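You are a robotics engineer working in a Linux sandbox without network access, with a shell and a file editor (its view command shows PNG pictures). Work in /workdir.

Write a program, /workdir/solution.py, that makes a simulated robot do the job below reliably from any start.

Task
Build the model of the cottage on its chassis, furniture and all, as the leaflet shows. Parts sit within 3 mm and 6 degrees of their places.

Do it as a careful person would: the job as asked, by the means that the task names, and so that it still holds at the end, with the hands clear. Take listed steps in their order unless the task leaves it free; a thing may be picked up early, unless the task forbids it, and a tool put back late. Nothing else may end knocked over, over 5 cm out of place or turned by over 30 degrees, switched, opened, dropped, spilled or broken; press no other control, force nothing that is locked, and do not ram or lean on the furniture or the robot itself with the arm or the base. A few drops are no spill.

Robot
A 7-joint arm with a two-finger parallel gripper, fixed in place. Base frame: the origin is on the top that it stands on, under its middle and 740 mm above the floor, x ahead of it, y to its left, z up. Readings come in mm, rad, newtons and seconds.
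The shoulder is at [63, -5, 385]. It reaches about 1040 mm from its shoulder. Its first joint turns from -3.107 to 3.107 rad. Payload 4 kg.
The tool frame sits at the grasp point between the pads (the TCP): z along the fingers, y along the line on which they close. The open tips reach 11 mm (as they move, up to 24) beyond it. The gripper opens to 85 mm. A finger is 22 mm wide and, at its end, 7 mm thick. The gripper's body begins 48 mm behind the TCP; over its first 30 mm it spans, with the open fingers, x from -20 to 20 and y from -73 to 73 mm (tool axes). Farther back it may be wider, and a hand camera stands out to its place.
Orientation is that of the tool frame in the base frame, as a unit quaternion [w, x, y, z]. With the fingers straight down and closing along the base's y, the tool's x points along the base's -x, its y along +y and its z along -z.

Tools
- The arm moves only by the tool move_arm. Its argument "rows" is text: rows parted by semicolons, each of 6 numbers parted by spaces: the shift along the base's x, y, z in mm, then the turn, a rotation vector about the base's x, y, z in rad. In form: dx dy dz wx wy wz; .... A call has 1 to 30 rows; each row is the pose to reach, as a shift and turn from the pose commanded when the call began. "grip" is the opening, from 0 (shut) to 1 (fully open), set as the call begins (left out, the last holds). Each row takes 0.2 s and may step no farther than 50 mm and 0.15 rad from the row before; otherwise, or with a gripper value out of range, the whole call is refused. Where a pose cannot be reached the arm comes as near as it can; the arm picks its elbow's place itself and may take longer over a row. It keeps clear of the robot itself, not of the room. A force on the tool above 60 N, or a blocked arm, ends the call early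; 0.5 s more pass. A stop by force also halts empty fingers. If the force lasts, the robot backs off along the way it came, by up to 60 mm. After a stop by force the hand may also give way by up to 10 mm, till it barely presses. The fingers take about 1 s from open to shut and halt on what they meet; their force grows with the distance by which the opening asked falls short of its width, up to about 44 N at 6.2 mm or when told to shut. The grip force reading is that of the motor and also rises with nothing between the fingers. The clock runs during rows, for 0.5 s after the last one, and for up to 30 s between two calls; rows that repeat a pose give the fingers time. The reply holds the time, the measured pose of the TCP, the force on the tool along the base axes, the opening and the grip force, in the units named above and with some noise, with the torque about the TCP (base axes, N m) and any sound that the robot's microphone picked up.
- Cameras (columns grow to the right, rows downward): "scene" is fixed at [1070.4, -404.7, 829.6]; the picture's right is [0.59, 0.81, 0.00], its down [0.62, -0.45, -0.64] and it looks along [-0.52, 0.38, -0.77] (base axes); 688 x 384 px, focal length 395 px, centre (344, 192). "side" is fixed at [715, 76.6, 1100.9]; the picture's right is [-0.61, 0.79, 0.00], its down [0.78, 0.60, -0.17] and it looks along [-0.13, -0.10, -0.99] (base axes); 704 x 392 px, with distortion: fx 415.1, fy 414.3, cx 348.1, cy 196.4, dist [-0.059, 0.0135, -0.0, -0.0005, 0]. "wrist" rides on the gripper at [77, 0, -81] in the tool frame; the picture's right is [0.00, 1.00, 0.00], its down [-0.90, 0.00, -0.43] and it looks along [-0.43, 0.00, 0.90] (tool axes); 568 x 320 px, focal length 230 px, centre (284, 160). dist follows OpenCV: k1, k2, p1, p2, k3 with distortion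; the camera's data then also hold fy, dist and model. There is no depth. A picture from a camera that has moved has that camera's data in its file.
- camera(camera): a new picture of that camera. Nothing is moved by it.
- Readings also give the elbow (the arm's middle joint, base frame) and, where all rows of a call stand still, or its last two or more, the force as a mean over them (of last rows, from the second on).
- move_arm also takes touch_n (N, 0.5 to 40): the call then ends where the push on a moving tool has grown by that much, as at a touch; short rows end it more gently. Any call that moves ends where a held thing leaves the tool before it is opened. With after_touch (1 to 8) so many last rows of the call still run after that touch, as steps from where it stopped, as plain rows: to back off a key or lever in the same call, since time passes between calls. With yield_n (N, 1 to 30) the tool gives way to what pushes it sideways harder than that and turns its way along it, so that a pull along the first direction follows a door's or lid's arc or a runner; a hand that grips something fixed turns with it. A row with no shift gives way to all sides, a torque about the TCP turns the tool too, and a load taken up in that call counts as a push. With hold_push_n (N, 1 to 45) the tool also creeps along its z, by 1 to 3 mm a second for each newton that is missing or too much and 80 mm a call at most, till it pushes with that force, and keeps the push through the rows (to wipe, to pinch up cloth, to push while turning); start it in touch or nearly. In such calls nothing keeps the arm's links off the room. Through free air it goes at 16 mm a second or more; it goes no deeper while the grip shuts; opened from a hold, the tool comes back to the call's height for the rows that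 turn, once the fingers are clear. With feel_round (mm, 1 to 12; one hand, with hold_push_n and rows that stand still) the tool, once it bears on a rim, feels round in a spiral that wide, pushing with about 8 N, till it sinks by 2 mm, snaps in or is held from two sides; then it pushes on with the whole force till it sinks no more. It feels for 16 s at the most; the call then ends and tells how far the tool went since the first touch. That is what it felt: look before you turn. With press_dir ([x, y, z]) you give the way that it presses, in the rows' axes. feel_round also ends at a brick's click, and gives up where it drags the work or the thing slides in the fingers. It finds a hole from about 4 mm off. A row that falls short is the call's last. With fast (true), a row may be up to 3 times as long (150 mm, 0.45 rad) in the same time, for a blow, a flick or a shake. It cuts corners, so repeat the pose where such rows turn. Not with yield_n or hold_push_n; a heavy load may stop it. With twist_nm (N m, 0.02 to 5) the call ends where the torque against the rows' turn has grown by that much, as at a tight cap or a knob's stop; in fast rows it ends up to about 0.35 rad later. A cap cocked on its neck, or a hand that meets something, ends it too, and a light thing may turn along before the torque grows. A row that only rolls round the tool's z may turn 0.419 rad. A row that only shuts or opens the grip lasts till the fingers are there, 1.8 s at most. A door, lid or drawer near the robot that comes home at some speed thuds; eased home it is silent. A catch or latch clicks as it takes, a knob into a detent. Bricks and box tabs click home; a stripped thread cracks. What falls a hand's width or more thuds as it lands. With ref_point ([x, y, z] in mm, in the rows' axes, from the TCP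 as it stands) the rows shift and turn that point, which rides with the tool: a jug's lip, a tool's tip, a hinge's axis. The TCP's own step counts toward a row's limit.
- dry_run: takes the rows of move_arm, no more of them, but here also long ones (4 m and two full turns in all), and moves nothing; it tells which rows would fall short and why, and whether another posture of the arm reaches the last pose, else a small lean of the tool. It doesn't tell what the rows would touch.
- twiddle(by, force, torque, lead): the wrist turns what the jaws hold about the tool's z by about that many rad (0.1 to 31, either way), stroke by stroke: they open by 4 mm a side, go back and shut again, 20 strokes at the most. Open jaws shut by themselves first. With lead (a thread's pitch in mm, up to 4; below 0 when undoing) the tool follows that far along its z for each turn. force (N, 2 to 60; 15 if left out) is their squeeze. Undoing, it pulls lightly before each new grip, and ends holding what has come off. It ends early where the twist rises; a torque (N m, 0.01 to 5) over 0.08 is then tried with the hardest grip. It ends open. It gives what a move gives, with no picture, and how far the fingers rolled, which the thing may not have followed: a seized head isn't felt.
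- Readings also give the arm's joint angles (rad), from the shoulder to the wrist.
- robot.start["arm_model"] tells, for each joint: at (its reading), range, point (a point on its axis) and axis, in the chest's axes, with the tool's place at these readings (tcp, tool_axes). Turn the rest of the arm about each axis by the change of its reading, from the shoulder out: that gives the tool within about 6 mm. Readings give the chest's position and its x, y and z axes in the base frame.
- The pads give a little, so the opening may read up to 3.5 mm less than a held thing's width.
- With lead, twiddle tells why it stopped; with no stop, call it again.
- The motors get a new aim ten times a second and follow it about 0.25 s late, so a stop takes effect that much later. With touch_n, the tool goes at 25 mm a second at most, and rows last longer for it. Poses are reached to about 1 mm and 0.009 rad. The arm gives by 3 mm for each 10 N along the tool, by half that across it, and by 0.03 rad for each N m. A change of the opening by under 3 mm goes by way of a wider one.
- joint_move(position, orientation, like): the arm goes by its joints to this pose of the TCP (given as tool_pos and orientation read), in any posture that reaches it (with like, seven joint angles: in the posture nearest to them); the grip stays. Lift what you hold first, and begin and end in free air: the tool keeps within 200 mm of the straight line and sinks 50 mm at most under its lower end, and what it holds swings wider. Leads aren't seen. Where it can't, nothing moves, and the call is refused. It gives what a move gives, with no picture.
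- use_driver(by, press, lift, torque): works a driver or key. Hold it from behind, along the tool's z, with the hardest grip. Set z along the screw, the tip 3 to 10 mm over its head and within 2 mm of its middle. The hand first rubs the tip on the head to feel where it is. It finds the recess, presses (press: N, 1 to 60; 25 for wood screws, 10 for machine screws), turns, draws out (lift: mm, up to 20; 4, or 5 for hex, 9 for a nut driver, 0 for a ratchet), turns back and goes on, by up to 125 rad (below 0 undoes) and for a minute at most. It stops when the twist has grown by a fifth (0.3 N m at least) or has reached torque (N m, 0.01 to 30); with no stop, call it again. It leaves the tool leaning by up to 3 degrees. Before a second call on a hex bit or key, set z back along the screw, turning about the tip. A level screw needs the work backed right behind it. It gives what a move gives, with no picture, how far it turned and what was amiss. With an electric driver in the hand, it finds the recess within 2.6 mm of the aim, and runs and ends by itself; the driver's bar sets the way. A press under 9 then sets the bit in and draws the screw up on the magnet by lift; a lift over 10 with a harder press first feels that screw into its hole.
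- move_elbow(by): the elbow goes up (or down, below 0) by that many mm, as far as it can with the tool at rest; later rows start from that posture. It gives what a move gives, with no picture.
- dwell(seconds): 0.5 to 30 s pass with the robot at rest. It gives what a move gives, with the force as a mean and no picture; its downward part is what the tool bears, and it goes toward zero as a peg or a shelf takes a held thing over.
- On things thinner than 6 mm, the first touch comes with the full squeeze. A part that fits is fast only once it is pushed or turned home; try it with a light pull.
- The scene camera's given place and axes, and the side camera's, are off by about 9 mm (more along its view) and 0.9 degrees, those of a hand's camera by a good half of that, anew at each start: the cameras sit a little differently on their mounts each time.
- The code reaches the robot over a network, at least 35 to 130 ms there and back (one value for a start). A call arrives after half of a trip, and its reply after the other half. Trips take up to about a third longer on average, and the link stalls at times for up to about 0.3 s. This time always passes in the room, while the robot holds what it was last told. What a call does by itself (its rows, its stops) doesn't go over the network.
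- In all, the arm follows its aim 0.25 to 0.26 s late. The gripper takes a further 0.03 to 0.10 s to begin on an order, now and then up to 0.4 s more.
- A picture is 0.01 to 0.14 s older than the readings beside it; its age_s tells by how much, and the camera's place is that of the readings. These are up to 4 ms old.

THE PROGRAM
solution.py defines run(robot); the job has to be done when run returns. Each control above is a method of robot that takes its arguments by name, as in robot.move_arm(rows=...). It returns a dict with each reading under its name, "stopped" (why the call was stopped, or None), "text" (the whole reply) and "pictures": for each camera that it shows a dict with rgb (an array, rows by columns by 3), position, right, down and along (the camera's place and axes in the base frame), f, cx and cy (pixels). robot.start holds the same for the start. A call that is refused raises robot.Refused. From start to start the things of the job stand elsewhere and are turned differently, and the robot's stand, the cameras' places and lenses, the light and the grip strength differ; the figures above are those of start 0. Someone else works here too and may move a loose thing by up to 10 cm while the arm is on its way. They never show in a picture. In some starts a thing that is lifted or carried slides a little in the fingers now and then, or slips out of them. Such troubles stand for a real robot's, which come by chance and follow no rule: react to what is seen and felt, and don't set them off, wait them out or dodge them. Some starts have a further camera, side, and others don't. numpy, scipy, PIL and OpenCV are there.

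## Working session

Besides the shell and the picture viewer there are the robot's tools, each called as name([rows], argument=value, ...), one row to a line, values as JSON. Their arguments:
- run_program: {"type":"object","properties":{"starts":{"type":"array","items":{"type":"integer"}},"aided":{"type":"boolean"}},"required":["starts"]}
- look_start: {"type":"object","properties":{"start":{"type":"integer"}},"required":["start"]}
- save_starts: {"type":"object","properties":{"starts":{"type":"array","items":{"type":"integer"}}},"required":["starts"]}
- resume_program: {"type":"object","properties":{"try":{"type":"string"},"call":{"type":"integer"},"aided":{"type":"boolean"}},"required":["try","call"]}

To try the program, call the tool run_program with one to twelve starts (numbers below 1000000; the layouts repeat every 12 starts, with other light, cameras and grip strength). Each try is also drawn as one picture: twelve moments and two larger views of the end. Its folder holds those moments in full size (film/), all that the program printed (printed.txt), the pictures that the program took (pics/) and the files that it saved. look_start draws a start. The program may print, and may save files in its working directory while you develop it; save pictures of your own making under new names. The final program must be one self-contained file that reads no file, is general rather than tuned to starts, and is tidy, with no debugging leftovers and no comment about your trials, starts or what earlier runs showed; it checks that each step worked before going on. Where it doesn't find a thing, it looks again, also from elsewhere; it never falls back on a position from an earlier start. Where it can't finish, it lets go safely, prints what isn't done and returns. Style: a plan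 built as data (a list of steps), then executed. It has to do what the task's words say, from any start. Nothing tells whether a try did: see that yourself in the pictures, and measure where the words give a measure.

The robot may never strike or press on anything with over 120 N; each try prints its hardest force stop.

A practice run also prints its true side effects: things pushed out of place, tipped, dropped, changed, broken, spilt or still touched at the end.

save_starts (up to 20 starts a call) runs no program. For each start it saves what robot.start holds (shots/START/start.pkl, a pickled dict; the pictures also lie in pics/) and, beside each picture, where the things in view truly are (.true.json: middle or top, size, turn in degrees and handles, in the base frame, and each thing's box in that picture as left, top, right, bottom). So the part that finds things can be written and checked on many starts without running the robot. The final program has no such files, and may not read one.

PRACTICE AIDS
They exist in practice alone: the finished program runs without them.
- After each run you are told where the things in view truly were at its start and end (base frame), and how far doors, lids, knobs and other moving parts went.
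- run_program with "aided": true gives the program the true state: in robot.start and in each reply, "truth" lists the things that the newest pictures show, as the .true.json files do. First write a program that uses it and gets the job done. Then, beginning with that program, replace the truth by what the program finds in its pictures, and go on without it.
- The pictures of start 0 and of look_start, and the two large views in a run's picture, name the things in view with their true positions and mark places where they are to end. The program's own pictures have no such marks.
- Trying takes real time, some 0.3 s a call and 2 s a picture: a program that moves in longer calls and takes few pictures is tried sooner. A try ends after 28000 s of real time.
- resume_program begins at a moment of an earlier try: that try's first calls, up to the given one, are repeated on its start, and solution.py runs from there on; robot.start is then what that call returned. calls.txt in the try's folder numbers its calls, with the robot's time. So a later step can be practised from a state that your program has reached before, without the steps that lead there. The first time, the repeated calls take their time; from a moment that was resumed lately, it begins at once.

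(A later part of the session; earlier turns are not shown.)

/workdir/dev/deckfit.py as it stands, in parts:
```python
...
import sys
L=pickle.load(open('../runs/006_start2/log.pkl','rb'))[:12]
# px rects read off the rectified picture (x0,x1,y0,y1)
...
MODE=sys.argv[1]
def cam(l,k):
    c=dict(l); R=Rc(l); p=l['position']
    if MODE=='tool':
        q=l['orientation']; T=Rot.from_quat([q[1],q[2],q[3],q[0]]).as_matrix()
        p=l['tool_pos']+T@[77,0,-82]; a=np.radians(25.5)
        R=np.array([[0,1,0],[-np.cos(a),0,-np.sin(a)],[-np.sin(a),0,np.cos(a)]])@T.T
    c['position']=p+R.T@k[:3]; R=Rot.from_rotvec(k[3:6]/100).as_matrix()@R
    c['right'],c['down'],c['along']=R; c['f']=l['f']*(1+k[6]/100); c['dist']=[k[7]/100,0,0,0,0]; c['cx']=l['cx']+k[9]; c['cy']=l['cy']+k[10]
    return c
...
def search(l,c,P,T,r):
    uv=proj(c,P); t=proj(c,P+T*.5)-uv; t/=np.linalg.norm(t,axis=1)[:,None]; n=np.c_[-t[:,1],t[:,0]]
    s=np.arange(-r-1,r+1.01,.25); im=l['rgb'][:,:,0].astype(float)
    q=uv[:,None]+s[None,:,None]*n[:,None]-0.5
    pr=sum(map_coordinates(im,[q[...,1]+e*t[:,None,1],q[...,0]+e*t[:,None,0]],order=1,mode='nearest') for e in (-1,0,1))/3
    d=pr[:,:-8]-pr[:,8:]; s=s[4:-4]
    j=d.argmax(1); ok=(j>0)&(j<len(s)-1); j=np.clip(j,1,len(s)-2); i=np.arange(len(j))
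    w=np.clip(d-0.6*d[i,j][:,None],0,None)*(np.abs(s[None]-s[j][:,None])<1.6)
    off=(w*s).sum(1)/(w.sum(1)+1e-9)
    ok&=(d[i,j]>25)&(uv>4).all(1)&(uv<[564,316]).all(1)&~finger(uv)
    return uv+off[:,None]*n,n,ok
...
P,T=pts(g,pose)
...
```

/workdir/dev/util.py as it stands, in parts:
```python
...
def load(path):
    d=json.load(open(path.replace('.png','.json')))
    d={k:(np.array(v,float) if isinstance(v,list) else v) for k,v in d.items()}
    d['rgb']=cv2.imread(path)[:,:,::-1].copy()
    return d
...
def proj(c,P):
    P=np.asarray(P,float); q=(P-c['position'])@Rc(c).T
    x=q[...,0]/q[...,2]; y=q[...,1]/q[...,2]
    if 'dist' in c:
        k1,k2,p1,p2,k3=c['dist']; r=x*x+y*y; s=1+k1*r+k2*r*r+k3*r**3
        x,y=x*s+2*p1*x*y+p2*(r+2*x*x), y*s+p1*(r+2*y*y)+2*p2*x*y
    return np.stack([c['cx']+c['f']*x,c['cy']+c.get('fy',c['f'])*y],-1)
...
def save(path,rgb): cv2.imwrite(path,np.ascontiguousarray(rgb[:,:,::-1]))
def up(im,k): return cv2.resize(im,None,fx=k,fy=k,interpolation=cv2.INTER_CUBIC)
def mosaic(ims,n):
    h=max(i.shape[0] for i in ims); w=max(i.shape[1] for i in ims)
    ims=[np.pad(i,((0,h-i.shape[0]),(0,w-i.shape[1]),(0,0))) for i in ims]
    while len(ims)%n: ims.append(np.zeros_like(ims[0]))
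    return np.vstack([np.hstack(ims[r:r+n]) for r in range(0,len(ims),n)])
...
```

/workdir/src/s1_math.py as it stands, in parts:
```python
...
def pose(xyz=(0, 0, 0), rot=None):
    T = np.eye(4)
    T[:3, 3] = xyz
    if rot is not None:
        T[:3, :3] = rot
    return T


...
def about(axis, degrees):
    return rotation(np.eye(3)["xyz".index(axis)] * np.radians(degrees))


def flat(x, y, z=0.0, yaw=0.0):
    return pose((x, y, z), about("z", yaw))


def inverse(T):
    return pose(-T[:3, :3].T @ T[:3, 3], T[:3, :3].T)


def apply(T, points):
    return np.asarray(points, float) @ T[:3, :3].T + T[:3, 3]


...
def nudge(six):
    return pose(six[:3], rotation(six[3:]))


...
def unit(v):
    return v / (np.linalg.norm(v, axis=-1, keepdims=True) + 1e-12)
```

```bash
cd /workdir; head -c 5500 runs/008_start3/printed.txt
```

```text
[[  0.          -0.90296063  -0.42972328  77.        ]
 [  1.           0.           0.           0.        ]
 [  0.          -0.42972328   0.90296063 -82.        ]
 [  0.           0.           0.           1.        ]]
chassis 90.0 [ 1.8 -0.2 -0.7  0.   0.  -1.4] [-1.096, 0.607, -0.223, 1.913, 0.211, 0.644, -0.829] [-54. 419. -36.]
chassis 180.0 [ 0.1  0.6  0.1 -2.   0.   2. ] [-1.311, 0.693, -0.656, 1.918, 0.618, 0.74, 0.297] [-50. 416.  50.]
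chassis 270.0 [ 0.1 -0.  -0.6  1.4 -1.4  0. ] [-1.552, 0.831, -1.045, 2.011, 0.955, 0.897, 1.541] [-50. 385. 140.]
chassis 270.0 [ 0.  -1.3  0.5 -0.8  3.5 -5.2] [-1.609, 1.133, -1.035, 1.686, 0.84, 1.101, 1.873] [-60. 487. 150.]
chassis 180.0 [-0.   0.8  0.1  0.   0.6  0. ] [-0.97, 0.894, -0.49, 1.625, 0.644, 1.11, 0.173] [-39. 507.  39.]
corr 0 0 [ 0.4  -0.2   0.    3.86 -1.03 -2.24] [0.2, -0.4, 0.2] 20.8
corr 0 1 [-0.3  -0.1  -0.3  -3.86  1.04  1.62] [0.2, -0.2, -0.2] 21.8
corr 0 2 [-0.3   0.   -0.5  -1.41  2.45  1.62] [0.4, 0.2, -0.3] 22.8
corr 0 3 [ 0.3   0.2   0.6  -3.86  1.04  1.62] [-0.3, -0.2, -0.1] 23.8
corr 1 0 [-0.2   0.    0.6   5.28 -3.49  1.62] [-0.3, -0.2, 0.0] 26.4
corr 1 1 [-0.3   0.1  -0.2  -1.41  2.45 -4.69] [-0.5, 0.3, 0.1] 27.4
corr 1 2 [-0.3   0.   -0.2  -1.41  2.45 -4.69] [0.8, 0.2, 0.5] 28.4
corr 1 3 [ 0.2   0.1   0.3   4.76 -5.41  6.  ] [0.0, 0.4, 0.2] 29.4
corr 2 0 [ 0.6  -0.1  -0.3  -1.41  2.45 -4.69] [0.1, 0.3, -0.1] 32.0
corr 2 1 [-0.3   0.5  -0.2  -1.41  2.45  6.  ] [0.0, -0.5, 0.1] 33.0
corr 2 2 [-0.3   0.5  -0.2   4.76 -5.42 -2.76] [0.6, 0.0, -0.2] 34.0
corr 2 3 [ 0.7  -0.7   0.3  -1.41  2.45 -4.69] [0.3, 0.2, 0.0] 34.9
dwell [-0.6   0.4   0.1  -1.41  2.45  3.55] [-0.2, -0.1, -0.9] [-0.02, -0.01, 0.0]
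dwell [-0.6   0.4   0.1  -1.41  2.45  3.55] [0.0, 0.7, 0.6] [0.03, -0.01, 0.03]
dwell [-0.6   0.4   0.1  -1.41  2.45  3.55] [0.4, -0.1, 1.0] [0.02, 0.03, 0.04]
creep [-0.6   0.4   0.1  -1.41  2.45  3.55]
creep [ 0.1  -0.4   0.3  -1.41  2.45  3.55]
creep [ 0.1  -0.4   0.3  -1.41  2.45  3.55]
creep [ 0.1  -0.4   0.3  -1.41  2.45  3.55]
creep [ 0.8   0.6   0.1  -1.41  2.45  6.  ]
creep [ 0.8   0.5   0.2  -1.41  2.45  3.55]
creep [ 0.8   0.5   0.1  -1.41  2.45  3.55]
creep [ 0.8   0.5   0.2  -1.41  2.45  3.55]
creep [ 0.8   0.5   0.1  -1.41  2.45  3.55]
creep [ 0.8   0.5   0.1  -1.41  2.45  3.55]
creep [ 0.7   0.3  -1.2  -1.41  2.45  3.55]
creep [ 0.   -0.5   0.2  -1.41  2.45  3.55]
creep [ 0.   -0.4   0.   -1.41  2.45  3.55]
creep [ 0.   -0.4   0.1  -1.41  2.45  3.55]
creep [ 0.   -0.4   0.1  -1.41  2.45  3.55]
creep [ 0.   -0.4   0.1  -1.41  2.45  3.55]
{'stopped': None, 'text': 'would fall short: row 2 (row 2: joint 4 at its end (1 is at the shoulder); short by 142.0 mm and 0.0 rad; no clear posture reaches the last pose from here; it does with the tool turned by [-0.07, 0.244, 0.0] rad about the base axes)', 'would fall short': 'row 2 (row 2: joint 4 at its end (1 is at the shoulder); short by 142.0 mm and 0.0 rad; no clear posture reaches the last pose from here; it does with the tool turned by [-0.07, 0.244, 0.0] rad about the base axes)', 'truth': [{'name': 'model chassis', 'centre': [307.0, -317.0, 23.0], 'size': [330.0, 168.0, 46.0], 'yaw': 90.0, 'tilt': 0, 'foot_top_z': [0.0, 46.0]}, {'name': 'long wall', 'centre': [225.0, -639.0, 48.0], 'size': [190.0, 6.0, 78.0], 'yaw': 92.0, 'tilt': 0, 'foot_top_z': [9.0, 87.0]}, {'name': 'notched wall', 'centre': [280.0, -637.0, 48.0], 'size': [190.0, 6.0, 78.0], 'yaw': 92.0, 'tilt': 0, 'foot_top_z': [9.0, 87.0]}, {'name': 'end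 wall', 'centre': [337.0, -691.0, 48.0], 'size': [89.0, 6.0, 78.0], 'yaw': 92.0, 'tilt': 0, 'foot_top_z': [9.0, 87.0]}, {'name': 'entrance wall', 'centre': [333.0, -577.0, 48.0], 'size': [89.0, 6.0, 78.0], 'yaw': 92.0, 'tilt': 0, 'foot_top_z': [9.0, 87.0]}, {'name': 'partition wall', 'centre': [392.0, -689.0, 44.0], 'size': [89.0, 6.0, 70.0], 'yaw': 92.0, 'tilt': 0, 'foot_top_z': [9.0, 79.0]}, {'name': 'porch railing', 'centre': [388.0, -575.0, 28.0], 'size': [78.0, 6.0, 38.0], 'yaw': 92.0, 'tilt': 0, 'foot_top_z': [9.0, 47.0]}, {'name': 'outset window', 'centre': [449.0, -271.0, 19.0], 'size': [52.0, 24.0, 38.0], 'yaw': -154.0, 'tilt': 0, 'foot_top_z': [0.0, 38.0]}, {'name': 'model bed', 'centre': [475.0, -543.0, 18.0], 'size': [48.0, 38.0, 36.0], 'yaw': -85.0, 'tilt': 0, 'foot_top_z': [0.0, 36.0]}, {'name': 'model kitchen', 'centre': [171.0, -370.0, 18.0], 'size': [60.0, 41.0, 35.0], 'yaw': 85.0, 'tilt': 0, 'foot_top_z': [0.0, 35.0]}, {'name': 'model sofa', 'centre': [488.0, -82.0, 17.0], 'size': [46.0, 20.0, 33.0], 'yaw': -117.0, 'tilt': 0, 'foot_top_z': [0.0, 33.0]}, {'name': 'porch post', 'centre': [399.0, -93.0, 47.0], 'size': [10.0, 10.0, 78.0], 'yaw': 90.0, 'tilt': 0, 'foot_top_z': [8.0, 86.0]}, {'name': 'porch post', 'centre': [355.0, -93.0, 47.0], 'size': [10.0, 10.0, 78.0], 'yaw': 90.0, 'tilt': 0, 'foot_top_z': [8.0, 86.0]}, {'name': 'porch post', 'centre': [399.0, -49.0, 47.0], 'size': [10.0, 10.0, 78.0], 'yaw': 90.0, 'tilt': 0, 'foot_top_z': [8.0, 86.0]}, {'name': 'porch post', 'centre': [355.0, -49.0, 47.0], 'size': [10.0, 10.0, 78.0], 'yaw': 90.0, 'tilt': 0, 'foot_top_z': [8.0, 86.0]}, {'name': 'main roof', 'centre': [233.0, 3.0, 27.0], 'size': [200.0, 120.0, 53.0], 'yaw': 92.0, 'tilt': 0, 'foot_top_z': [0.0, 53.0]}], 'pictures': {}}
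{'stopped': None, 'text': 'every row is in reach', 'every row is in reach': '', 'truth': [{'name': 'model chassis', 'centre': [307.0, -317.0, 23.0], 'size': [330.0, 168.0, 46.0], 'yaw': 90.0, 'tilt': 0, 'foot_top_z': 
```

```bash
cd /workdir
cd dev; python3 -c "
from util import *
L=pickle.load(open('../runs/008_start3/log.pkl','rb'))
print([(i,l['tag']) for i,l in enumerate(L)])
save('/tmp/a.png',mosaic([up(L[i]['rgb'][20:280,124:444],1.5) for i in [5,6,7,8,9,10,11,12,14,15,16,17,18,19,20,21]],4))
"
```

```text
[(0, 'chassis'), (1, 'chassis'), (2, 'chassis'), (3, 'chassis'), (4, 'chassis'), (5, 'rack'), (6, 'rack'), (7, 'rack'), (8, 'rack'), (9, 'rack'), (10, 'rack'), (11, 'rack'), (12, 'posts'), (13, 'posts'), (14, 'posts'), (15, 'posts'), (16, 'roof'), (17, 'roof'), (18, 'roof'), (19, 'roof'), (20, 'roof'), (21, 'roof'), (22, 'porch roof'), (23, 'porch roof'), (24, 'porch roof'), (25, 'porch roof'), (26, 'porch roof'), (27, 'steps'), (28, 'steps'), (29, 'steps'), (30, 'chimney'), (31, 'chimney'), (32, 'window'), (33, 'window'), (34, 'hand'), (35, 'hand'), (36, 'hand'), (37, 'hand'), (38, 'hand'), (39, 'hand')]
```

View /tmp/a.png

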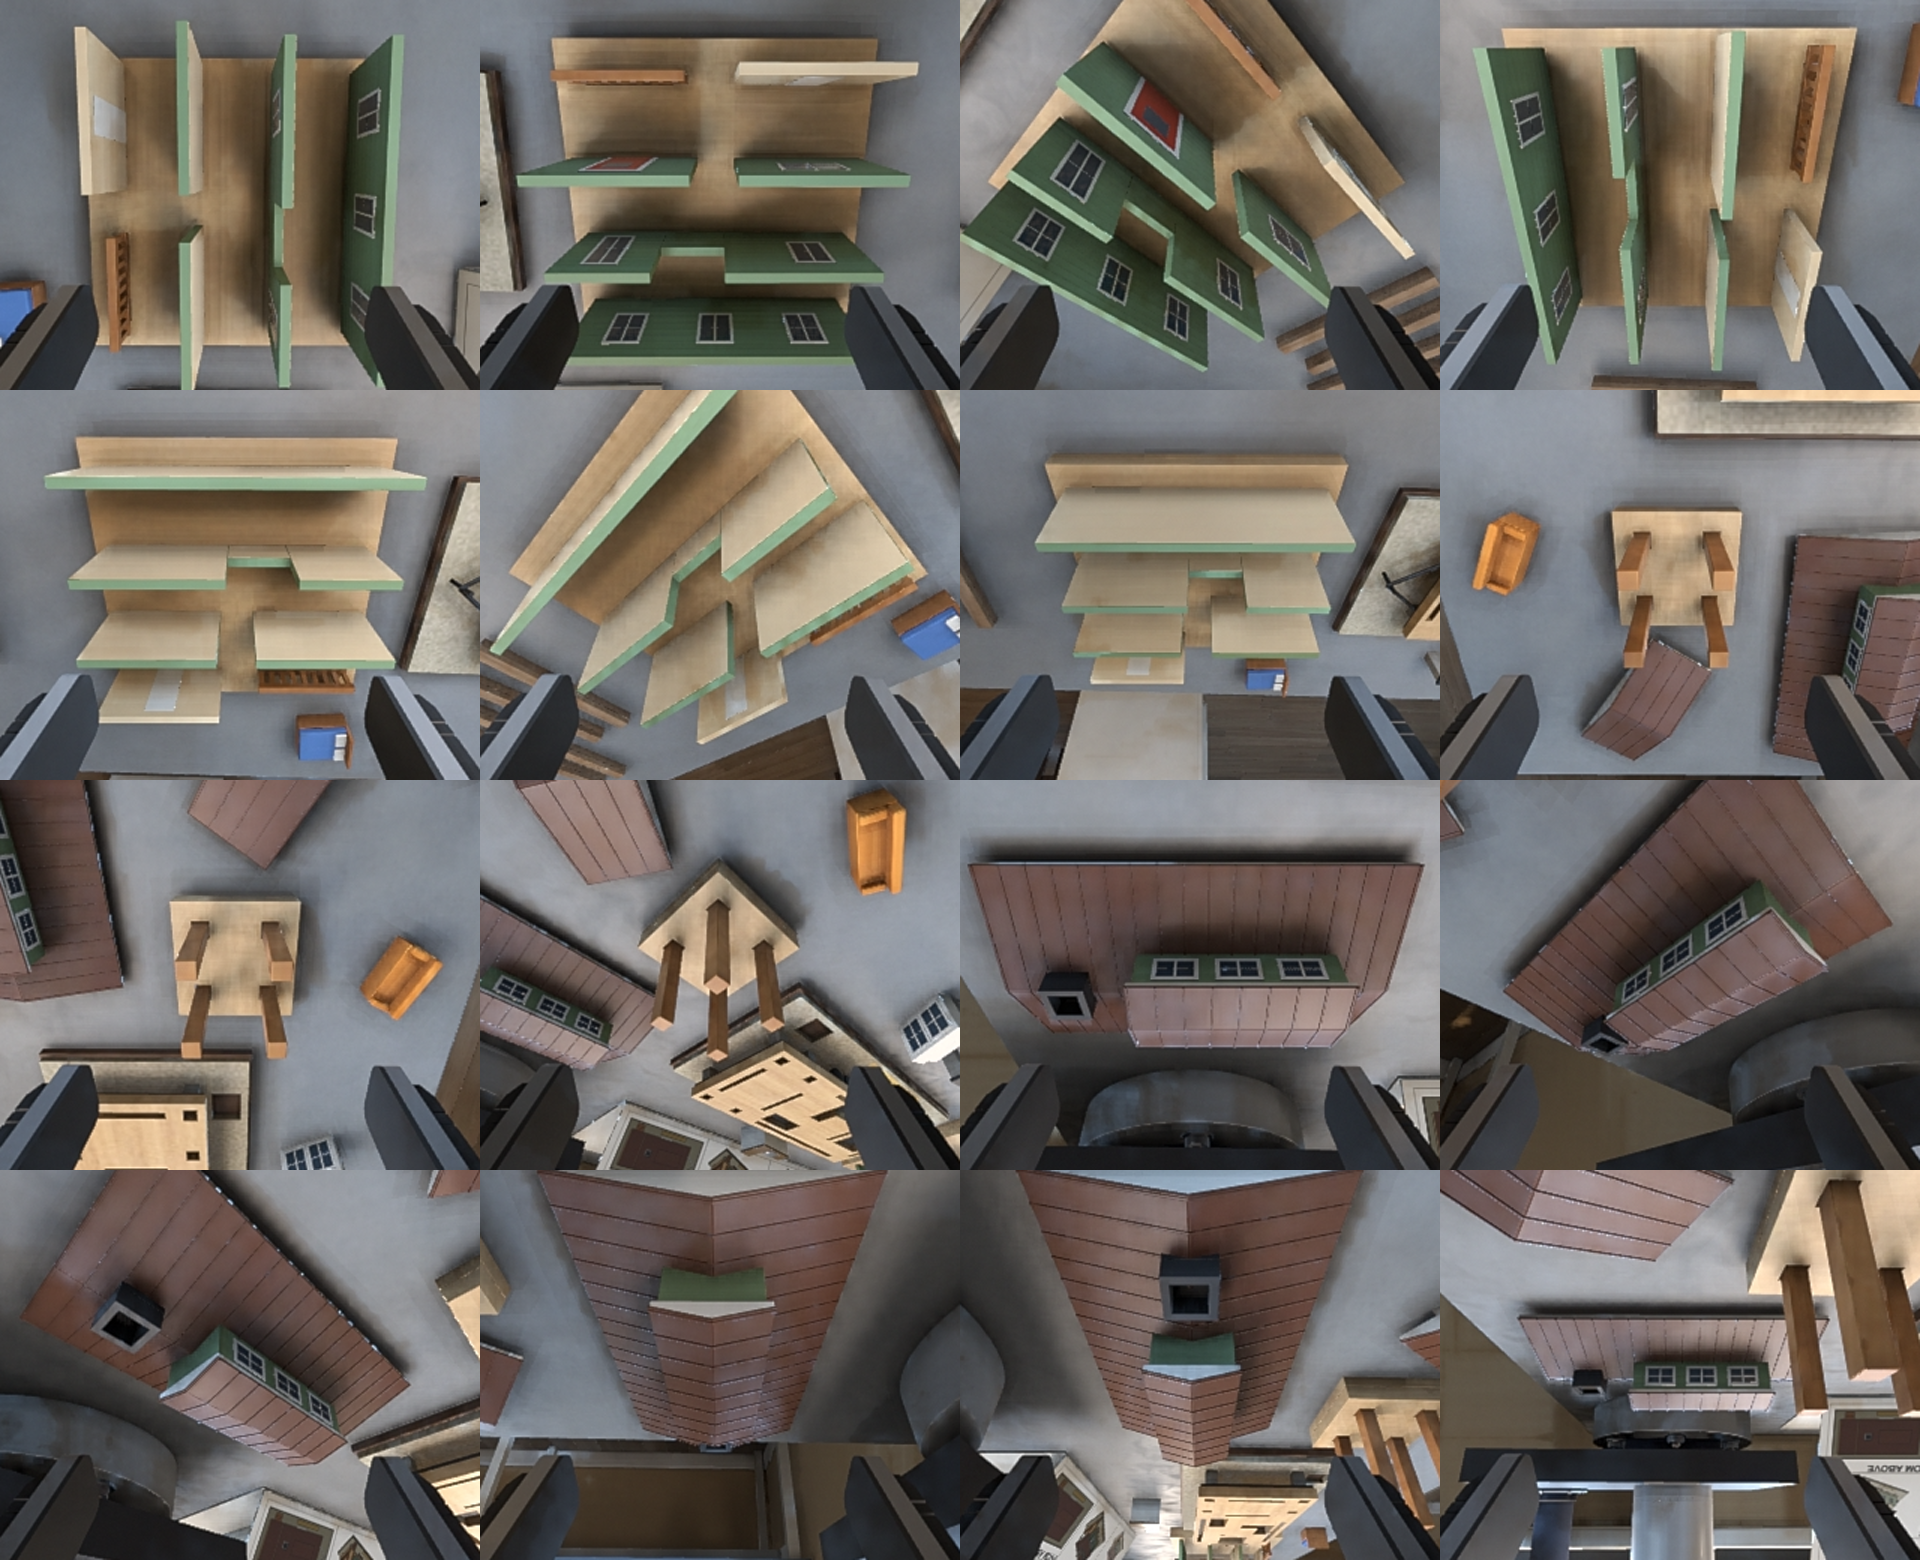

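```bash
cd /workdir/dev; python3 -c "
from util import *
L=pickle.load(open('../runs/008_start3/log.pkl','rb'))
ims=[up(L[i]['rgb'][70:250,184:384],1.8) for i in [22,24,25,26]]+[up(L[i]['rgb'][115:205,234:334],3.6) for i in [27,28,29,30,31,32,33]]
ims+=[up(L[39]['rgb'],.6)]
for i in [34,36,38]:
    u=proj(L[i],L[i]['tool_pos']+[0,0,80]).astype(int); ims.append(up(L[i]['rgb'][max(0,u[1]-90):u[1]+70,u[0]-90:u[0]+90],2))
save('/tmp/a.png',mosaic(ims,5))
"
```

```text
(no output)
```

View /tmp/a.png

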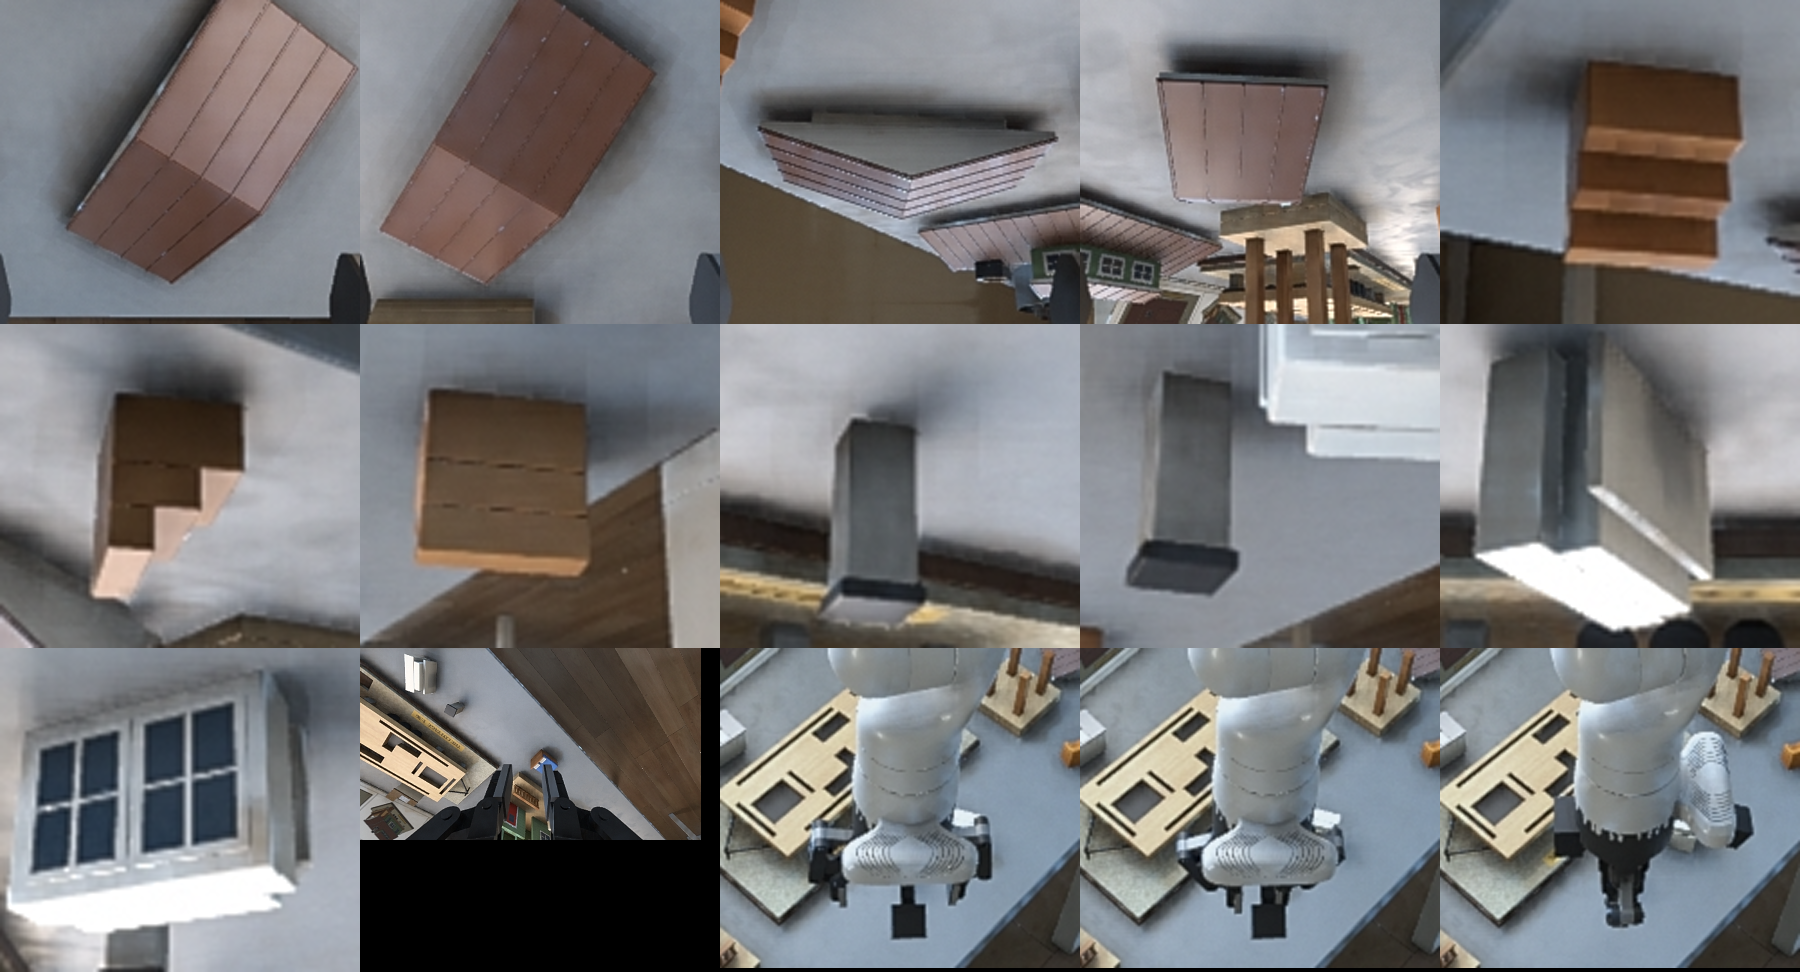

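```bash
cd /workdir/dev; sed -e "s/im=l\['rgb'\]\[:,:,0\].astype(float)/im=255*(l['rgb'][:,:,0]\/255.)**float(sys.argv[2])/" -e "s/d\[i,j\]>25/d[i,j]>15/" -e "s#runs/006_start2/log.pkl','rb'))\[:12\]#runs/006_start2/log.pkl','rb'))[:12]#" deckfit.py > deckfit2.py
python3 - <<'E'
import re
s=open('deckfit2.py').read()
s=s.replace("    c['position']=p+R.T","""    if MODE=='mix':
        a=np.radians(25.45); T=(np.array([[0,1,0],[-np.cos(a),0,-np.sin(a)],[-np.sin(a),0,np.cos(a)]]).T@R).T
        p=l['tool_pos']+T@[77,0,-82]
    c['position']=p+R.T""")
open('deckfit2.py','w').write(s)
E
python3 deckfit2.py tool 2.2 | sed -n '7,22p' ; python3 deckfit2.py mix 2.2 | sed -n '7p;23,40p';  python3 deckfit2.py cam 2.2 | sed -n '7p'
```

```text
6 [416.94 -75.06 137.35  45.8 ] [ 3.69 -4.23 -4.26 -0.11 -0.28 -1.26 -0.16 -0.01  0.14  0.09 -0.29] 0.134 6040
deck [ -0.     0.   262.83 113.9 ]
long [-31.49  47.96 150.58   6.61]
notched [-31.54 -47.98 130.61   6.65]
end [-123.52    0.      6.64   60.62]
part [-5.556e+01  5.000e-02  6.650e+00  4.061e+01]
entr [6.045e+01 1.000e-02 6.670e+00 5.055e+01]
rail [ 1.205e+02 -4.000e-02  6.650e+00  5.653e+01]
bed [-9.054e+01  3.000e-02  4.864e+01  3.851e+01]
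sofa [22.44 30.   46.73 20.76]
kA [-16.45 -32.    58.81  18.59]
kB [  3.26 -20.46  17.91  39.89]
p1 [78.4  45.89 10.69 10.73]
p2 [120.49  45.88  10.57  10.7 ]
p3 [ 78.46 -45.98  10.67  10.63]
p4 [120.51 -46.    10.58  10.64]
6 [416.76 -74.91 137.33  45.6 ] [ 3.65 -4.23 -4.19 -0.08 -0.39 -1.41 -0.16  0.07  0.14  0.32 -0.24] 0.143 6042
[ 0.09 -0.06 -0.09] 0.107 0.094 718
[ 0.17 -0.28  0.08] 0.184 0.072 667
[ 0.07 -0.1   0.06] 0.107 0.095 701
[ 0.23 -0.26 -0.05] 0.215 0.084 679
[ 0.04 -0.01  0.08] 0.095 0.092 396
[-0.1   0.06 -0.11] 0.121 0.08 525
[-0.03  0.07  0.16] 0.137 0.091 435
[-0.02  0.02 -0.06] 0.094 0.09 332
[ 0.1   0.12 -0.15] 0.18 0.107 480
[-0.15 -0.06 -0.02] 0.194 0.108 325
[-0.22 -0.08  0.04] 0.255 0.095 317
[0.06 0.07 0.29] 0.193 0.097 394
6 [409.09 -75.18 137.31  47.5 ] [-2.57  2.38 -3.9   0.22 -0.34 -1.47  0.26  0.2   0.2  -0.02  0.99] 0.18 3977
```

```bash
cd /workdir
cat > src/s2_shapes.py <<'E'
# ---------------------------------------------------------------- shapes: unions of convex solids

class Solid:
    """A convex outline in (y, z), anticlockwise, drawn out along x; faces may have paints of their own."""

    def __init__(self, x, outline, paint, **faces):
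        outline = np.array(outline, float)
        n = len(outline)
        self.corners = np.array([[end, y, z] for end in x for y, z in outline])
        along = unit(np.roll(outline, -1, 0) - outline)
        self.normals = np.vstack([np.c_[np.zeros(n), along[:, 1], -along[:, 0]], [[-1, 0, 0], [1, 0, 0]]])
        self.offsets = np.r_[(self.normals[:n] * self.corners[:n]).sum(1), -x[0], x[1]]
        self.edges = [e for i in range(n) for e in ((i, (i + 1) % n), (n + i, n + (i + 1) % n), (i, n + i))]
        sides = {"top": (0, 0, 1), "front": (0, -1, 0), "back": (0, 1, 0)}
        self.paints = [next((faces[k] for k, d in sides.items() if k in faces and normal @ d > 0.7), paint)
                       for normal in self.normals]


def box(x, y, z, paint="other", **faces):
    x, y = [(-v, v) if np.isscalar(v) else v for v in (x, y)]
    return Solid(x, [(y[0], z[0]), (y[1], z[0]), (y[1], z[1]), (y[0], z[1])], paint, **faces)


def gable(x, half, foot, eave, ridge):
    outline = [(-half, foot), (half, foot), (half, eave), (0, ridge), (-half, eave)]
    return Solid(x, outline, "other", top="tile")


class Shape:
    def __init__(self, *solids, spacing=4.0):
        self.solids = solids
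        self.spacing = spacing
        width = max(len(s.offsets) for s in solids)
        picks = [np.minimum(np.arange(width), len(s.offsets) - 1) for s in solids]
        self.normals = np.array([s.normals[k] for s, k in zip(solids, picks)])
        self.offsets = np.array([s.offsets[k] for s, k in zip(solids, picks)])
        self.paints = np.array([s.paints[i] for s, k in zip(solids, picks) for i in k] + ["outside"])
        self.corners = np.vstack([s.corners for s in solids])
        self.low, self.high = self.corners.min(0), self.corners.max(0)
        self.middle = (self.low + self.high) / 2
        self.radius = np.linalg.norm(self.high - self.low) / 2
        first = np.cumsum([0] + [len(s.corners) for s in solids])
        ends, shares = [], []
        for base, solid in zip(first, solids):
            for i, j in solid.edges:
                count = int(np.linalg.norm(solid.corners[i] - solid.corners[j]) / spacing - 0.2)
                ends += [(base + i, base + j)] * count
                shares += [(k + 1) / (count + 1) for k in range(count)]
        self.ends, self.shares = np.array(ends), np.array(shares)[:, None]
        a, b = self.corners[self.ends[:, 0]], self.corners[self.ends[:, 1]]
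        self.points, self.tangents = a + (b - a) * self.shares, unit(b - a)

    def cast(self, eye, rays):
        """Depth and face (-1 for none) that each ray from the eye meets first."""
        room = self.offsets - self.normals @ eye
        rate = (rays @ self.normals.reshape(-1, 3).T).reshape(len(rays), *room.shape)
        rate[np.abs(rate) < 1e-9] = 1e-9
        t = room / rate
        entering = np.where(rate < 0, t, -np.inf)
        enter = entering.max(2)
        enter[(enter > np.where(rate > 0, t, np.inf).min(2)) | (enter < 0)] = np.inf
        solid = enter.argmin(1)
        rows = np.arange(len(rays))
        depth = enter[rows, solid]
        return depth, np.where(np.isfinite(depth), solid * room.shape[1] + entering[rows, solid].argmax(1), -1)

    def distance(self, points):
        """A lower bound on how far each point is outside the shape (below 0: inside)."""
        heights = (points @ self.normals.reshape(-1, 3).T).reshape(len(points), *self.offsets.shape) - self.offsets
        return heights.max(2).min(1)

    def same_face(self, a, b):
        planes = np.vstack([np.c_[self.normals.reshape(-1, 3), self.offsets.ravel() / 10], np.zeros(4)])
        return (self.paints[a] == self.paints[b]) & (np.abs(planes[a] - planes[b]).max(1) < 0.05)

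    def clear_edges(self, eye, focal):
        """Which edge points the eye sees as a true edge with no other edge close beside it."""
        reach = np.linalg.norm(self.points - eye, axis=1)
        rays = (self.points - eye) / reach[:, None]
        seen = np.flatnonzero(self.cast(eye, rays)[0] > reach - 0.3)
        side = unit(np.cross(self.tangents[seen], rays[seen])) / focal
        far_a, near_a, near_b, far_b = [self.cast(eye, rays[seen] + k * side)[1] for k in (-2.2, -0.5, 0.5, 2.2)]
        return seen[~self.same_face(near_a, near_b) & self.same_face(far_a, near_a) & self.same_face(near_b, far_b)]


E
cat > dev/shapefit.py <<'E'
import sys; sys.path.insert(0,'/workdir/dev')
exec(open('/workdir/src/s1_math.py').read()); exec(open('/workdir/src/s2_shapes.py').read())
import pickle
from scipy.optimize import least_squares
from util import save, up, mosaic
np.set_printoptions(suppress=True,linewidth=200)
MOUNT = pose((77, 0, -82), about("y", -25.45) @ about("z", 90))
def tool_pose(reply):
    w, x, y, z = reply["orientation"]
    return pose(reply["tool_pos"], Rotation.from_quat([x, y, z, w]).as_matrix())
class V:
    def __init__(s,l):
        s.l=l; s.tool=tool_pose(l); s.mount=MOUNT; s.f=l['f']; s.c=np.array([l['cx'],l['cy']]); s.lin=((l['rgb']/255.)**2.2).astype(np.float32)
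    @property
    def T(s): return s.tool@s.mount
    def px(s,P,T=None):
        q=apply(inverse(s.T if T is None else T),P); return q[...,:2]/q[...,2:]*s.f+s.c
def match(v,shape,T,r,others=()):
    eye=apply(inverse(T),v.T[:3,3]); k=shape.clear_edges(eye,v.f)
    P=apply(T,shape.points[k]); D=shape.tangents[k]@T[:3,:3].T
    uv=v.px(P); t=v.px(P+D*shape.spacing/2)-uv; n=unit(np.c_[-t[:,1],t[:,0]])
    ok=(uv>5).all(1)&(uv<[563,315]).all(1)&~((uv[:,1]>200)&(np.abs(uv[:,0]-284)>66))&(np.linalg.norm(t,axis=1)>.8)
    for sh,To in others:
        e=apply(inverse(To),v.T[:3,3]); d=apply(inverse(To),P)-e; L=np.linalg.norm(d,axis=1); ok&=sh.cast(e,d/L[:,None])[0]>L-1
    k,uv,t,n=k[ok],uv[ok],t[ok],n[ok]
    if not len(k): return k,uv,n,np.zeros(0)
    s=np.arange(-r-1.5,r+1.51,.25); q=uv[:,None]+s[None,:,None]*n[:,None]-.5
    pr=sum(cv2.remap(v.lin,(q+e*t[:,None]).astype(np.float32),None,cv2.INTER_LINEAR) for e in (-.7,-.35,0,.35,.7))/5
    d=np.linalg.norm(pr[:,6:]-pr[:,:-6],axis=2); lev=np.linalg.norm(pr[:,6:]+pr[:,:-6],axis=2)/2+.03; s=s[3:-3]
    pk=np.zeros_like(d,bool); pk[:,1:-1]=(d[:,1:-1]>=d[:,2:])&(d[:,1:-1]>d[:,:-2])
    sc=np.where(pk,np.minimum(d/lev,.6)*np.exp(-.5*(s/(r*.8))**2),0); j=sc.argmax(1); i=np.arange(len(j))
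    w=np.clip(d-.7*d[i,j][:,None],0,None)*(np.abs(s[None]-s[j][:,None])<1.1); off=(w*s).sum(1)/(w.sum(1)+1e-9)
    st=np.where(pk[i,j],(d/lev)[i,j],0)
    return k,uv+off[:,None]*n,n,np.clip((st-.08)/.25,0,1)
def shapefit(build,par,groups,free=None,sched=(5,3,2,1.5,1.5),cal=False,zfree=False,show=None,K=4,geo_from=1):
    """groups: list of [x,y,yaw,(z)],views"""
    names=[k for k in par if free is None or k in free]; par=dict(par); p0=np.array([par[k] for k in names],float); p=p0.copy()
    poses=np.array([list(g[0])+[0]*(4-len(g[0])) for g in groups],float); m=np.zeros((len(groups),6))
    for it,r in enumerate(sched):
        sh=build(**{**par,**dict(zip(names,p))})
        M=[[match(v,sh,flat(x,y,z,a),r) for v in g[1]] for (x,y,a,z),g in zip(poses,groups)]
        ng=len(groups); z0=poses[:,3].copy()
        def res(x):
            ps=x[:4*ng].reshape(-1,4); mm=x[4*ng:10*ng].reshape(-1,6); pp=x[10*ng:]
            C=np.vstack([s.corners for s in build(solids=True,**{**par,**dict(zip(names,pp))})]); P=C[sh.ends[:,0]]*(1-sh.shares)+C[sh.ends[:,1]]*sh.shares
            out=[]
            for (xx,yy,a,z),g,Ms,mi in zip(ps,groups,M,mm):
                for v,(k,q,n,w) in zip(g[1],Ms): out.append(((v.px(apply(flat(xx,yy,z,a),P[k]),v.T@nudge(mi*[1,1,1,.01,.01,.01]))-q)*n).sum(1)*w)
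            return np.concatenate(out+[(pp-p0)*(.05 if it>=geo_from else 50),(ps[:,3]-z0)*(.01 if zfree else 100),mm.ravel()*(.02 if cal else 100)])
        x=least_squares(res,np.r_[poses.ravel(),m.ravel()*0,p],loss='cauchy',f_scale=r/4,max_nfev=25).x
        poses=x[:4*ng].reshape(-1,4); p=x[10*ng:]; e=res(x)
        if cal:
            for g,mi in zip(groups,x[4*ng:10*ng].reshape(-1,6)):
                for v in g[1]: v.mount=v.mount@nudge(mi*[1,1,1,.01,.01,.01])
    print('poses',np.round(poses,2).tolist(),'med',np.round(np.median(np.abs(e[e!=0])),3),len(e)); print({k:round(float(v),1) for k,v in zip(names,p)})
    sh=build(**{**par,**dict(zip(names,p))}); ims=[]
    for (x,y,a,z),g in zip(poses,groups):
        for v in g[1]:
            T=flat(x,y,z,a); c=v.px(apply(T,sh.corners)); lo=np.clip(c.min(0)-6,0,None).astype(int); hi=np.minimum(c.max(0)+6,[568,320]).astype(int)
            if (hi-lo).min()<10: continue
            kk=(show or 300)/(hi-lo).max(); im=up(v.l['rgb'][lo[1]:hi[1],lo[0]:hi[0]],kk)
            eye=apply(inverse(T),v.T[:3,3]); L=np.linalg.norm(sh.points-eye,axis=1); vis=sh.cast(eye,(sh.points-eye)/L[:,None])[0]>L-.3
            for u in (v.px(apply(T,sh.points[vis]))-lo)*kk: cv2.circle(im,tuple(u.astype(int)),1,(255,0,255),-1)
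            ims.append(im)
    return poses,ims
def S(f):
    def b(solids=False,**k):
        s=f(**k); return s if solids else Shape(*s,spacing=3)
    return b
def pockets():
    P=[((0,48),150,6),((0,-48),130,6),((-92,0),6,60),((-24,0),6,40),((92,0),6,50),((152,0),6,56),((-59,0),48,38),((54,30),46,20),((15,-32),58,18),((35,-21),18,40)]+[((x,y),10,10) for x in (110,152) for y in (-46,46)]
    return [box((x-w/2-.3,x+w/2+.3),(y-h/2-.3,y+h/2+.3),(46,46.02),'hole') for (x,y),w,h in P]
A=[V(l) for l in pickle.load(open('/workdir/runs/006_start2/log.pkl','rb'))]
B=[V(l) for l in pickle.load(open('/workdir/runs/008_start3/log.pkl','rb'))]
import os
if os.path.exists('/workdir/dev/mounts.pkl'):
    ma,mb=pickle.load(open('/workdir/dev/mounts.pkl','rb'))
    for v in A: v.mount=ma
    for v in B: v.mount=mb
E
cat > dev/f1.py <<'E'
exec(open('/workdir/dev/shapefit.py').read())
for v in A: v.mount=MOUNT@nudge([3.7,-4.2,-4.3,.001,.003,.013])
deck=S(lambda: [box((-100,163),57,(45.99,46),'wood')]+pockets())
o=apply(flat(416.94,-75.06,0,137.35),[-31.5,0,0]); print(o, apply(inverse(flat(*o,137.35)),[435,-80,0]))
o2=apply(flat(307,-317,0,90),-apply(inverse(flat(*o,137.35)),[435,-80,0]))
ps,ims=shapefit(deck,{},[([o[0],o[1],137.35],A[:12]),([o2[0],o2[1],90],B[:5])],cal=True,sched=(4,4,4,3,3,2,1.5,1.5))
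print(inverse(MOUNT)@A[0].mount,inverse(MOUNT)@B[0].mount)
pickle.dump((A[0].mount,B[0].mount),open('/workdir/dev/mounts.pkl','wb'))
save('/tmp/a.png',mosaic(ims[-5:],5))
E
python3 dev/f1.py
```

```text
[440.10844282 -96.40181945   0.        ] [14.86982015 -8.60257625  0.        ]
poses [[440.12, -96.39, 137.34, -0.01], [298.72, -331.86, 90.09, -0.18]] med 0.14 20262
{}
[[ 0.99991582 -0.01268575  0.00272333  3.63702649]
 [ 0.01268324  0.99991913  0.00093415 -4.18394477]
 [-0.00273496 -0.00089953  0.99999586 -4.72721103]
 [ 0.          0.          0.          1.        ]] [[ 0.99996805  0.00630487  0.00491336  1.78638662]
 [-0.00632683  0.99997001  0.00446679 -1.50271163]
 [-0.00488505 -0.00449773  0.99997795  9.37512959]
 [ 0.          0.          0.          1.        ]]
```

```bash
cd /workdir; cat > dev/f2.py <<'E'
exec(open('/workdir/dev/shapefit.py').read())
I=[]
print('bed')
bed=S(lambda fz,mz,mx,my,hx,hz,w,l,pz,p0,p1,py0,py1:[box(l,w,(0,fz),'brown'),box((hx,mx),my,(fz,mz),'blue'),box((-l,hx),w,(0,hz),'brown'),box((p0,p1),(py0,py1),(mz,pz),'white'),box((p0,p1),(-py1,-py0),(mz,pz),'white')])
ps,ims=shapefit(bed,dict(fz=20,mz=26,mx=23.5,my=18,hx=-21,hz=36,w=19,l=24,pz=29,p0=-19,p1=-10,py0=2,py1=16),[([646,-54,83],A[15:19])],sched=(4,3,2,2,1.5,1.5),geo_from=0); I+=ims
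print('kitchen')
kit=S(lambda x0,x1,x2,y0,y1,y2,h,t,a0,a2,b1,b2,a1,b0:[box((x0,x2),(y0,y1),(0,h),'white'),box((x1,x2),(y1,y2),(0,h),'white'),box((a0,a2),(b0,b1),(h,t),'khaki'),box((a1,a2),(b1,b2),(h,t),'khaki')])
ps,ims=shapefit(kit,dict(x0=-29,x1=11,x2=29,y0=-20,y1=-2,y2=20,h=32,t=34,a0=-30,a1=10,a2=30,b0=-20,b1=-1,b2=21),[([608,64,-75],A[19:23])],free='x1 y1 h t a0 a1 a2 b0 b1 b2'.split(),sched=(4,3,2,2,1.5,1.5),geo_from=0); I+=ims
print('sofa')
sofa=S(lambda l,w,sz,by,bz,ax,az:[box(l,w,(0,sz),'orange'),box(l,(by,w),(sz,bz),'orange'),box((ax,l),(-w,by),(sz,az),'orange'),box((-l,-ax),(-w,by),(sz,az),'orange')])
ps,ims=shapefit(sofa,dict(l=23,w=10,sz=21,by=4,bz=33,ax=18,az=27),[([494,45,17],A[23:27])],sched=(4,3,2,2,1.5,1.5),geo_from=0); I+=ims
print('window')
win=S(lambda l,y0,y1,y2,y3,n,h,fh,nz:[box(l,(y0,y1),(0,h),'white'),box(n,(y1,y2),(nz,h),'white'),box(l,(y2,y3),(0,fh),'white')])
ps,ims=shapefit(win,dict(l=26,y0=-11,y1=1,y2=9,y3=12,n=22,h=38,fh=32,nz=4),[([473,129,-16],A[27:30]),([449,-271,-154],B[32:34])],sched=(4,3,2,2,1.5,1.5),geo_from=0); I+=ims[:4]
save('/tmp/a.png',mosaic(I,6))
E
python3 dev/f2.py
```

```text
bed
poses [[645.47, -54.11, 83.47, -0.0]] med 0.196 634
{'fz': 23.9, 'mz': 25.7, 'mx': 23.6, 'my': 18.6, 'hx': -21.0, 'hz': 35.6, 'w': 18.6, 'l': 23.7, 'pz': 27.4, 'p0': -19.3, 'p1': -10.2, 'py0': 2.4, 'py1': 16.8}
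kitchen
poses [[606.93, 64.85, -74.76, 0.0]] med 0.21 695
{'x1': 11.5, 'y1': -2.2, 'h': 34.3, 't': 34.2, 'a0': -29.3, 'a1': 11.3, 'a2': 29.8, 'b0': -20.1, 'b1': -0.2, 'b2': 21.0}
sofa
poses [[493.77, 44.42, 16.54, 0.0]] med 0.195 409
{'l': 22.6, 'w': 9.7, 'sz': 20.5, 'by': 4.4, 'bz': 31.8, 'ax': 18.5, 'az': 26.1}
window
poses [[472.76, 129.07, -16.27, -0.0], [448.47, -270.7, -153.88, 0.0]] med 0.182 581
{'l': 25.8, 'y0': -11.3, 'y1': 1.3, 'y2': 9.2, 'y3': 11.9, 'n': 20.2, 'h': 37.5, 'fh': 29.3, 'nz': -0.6}
```

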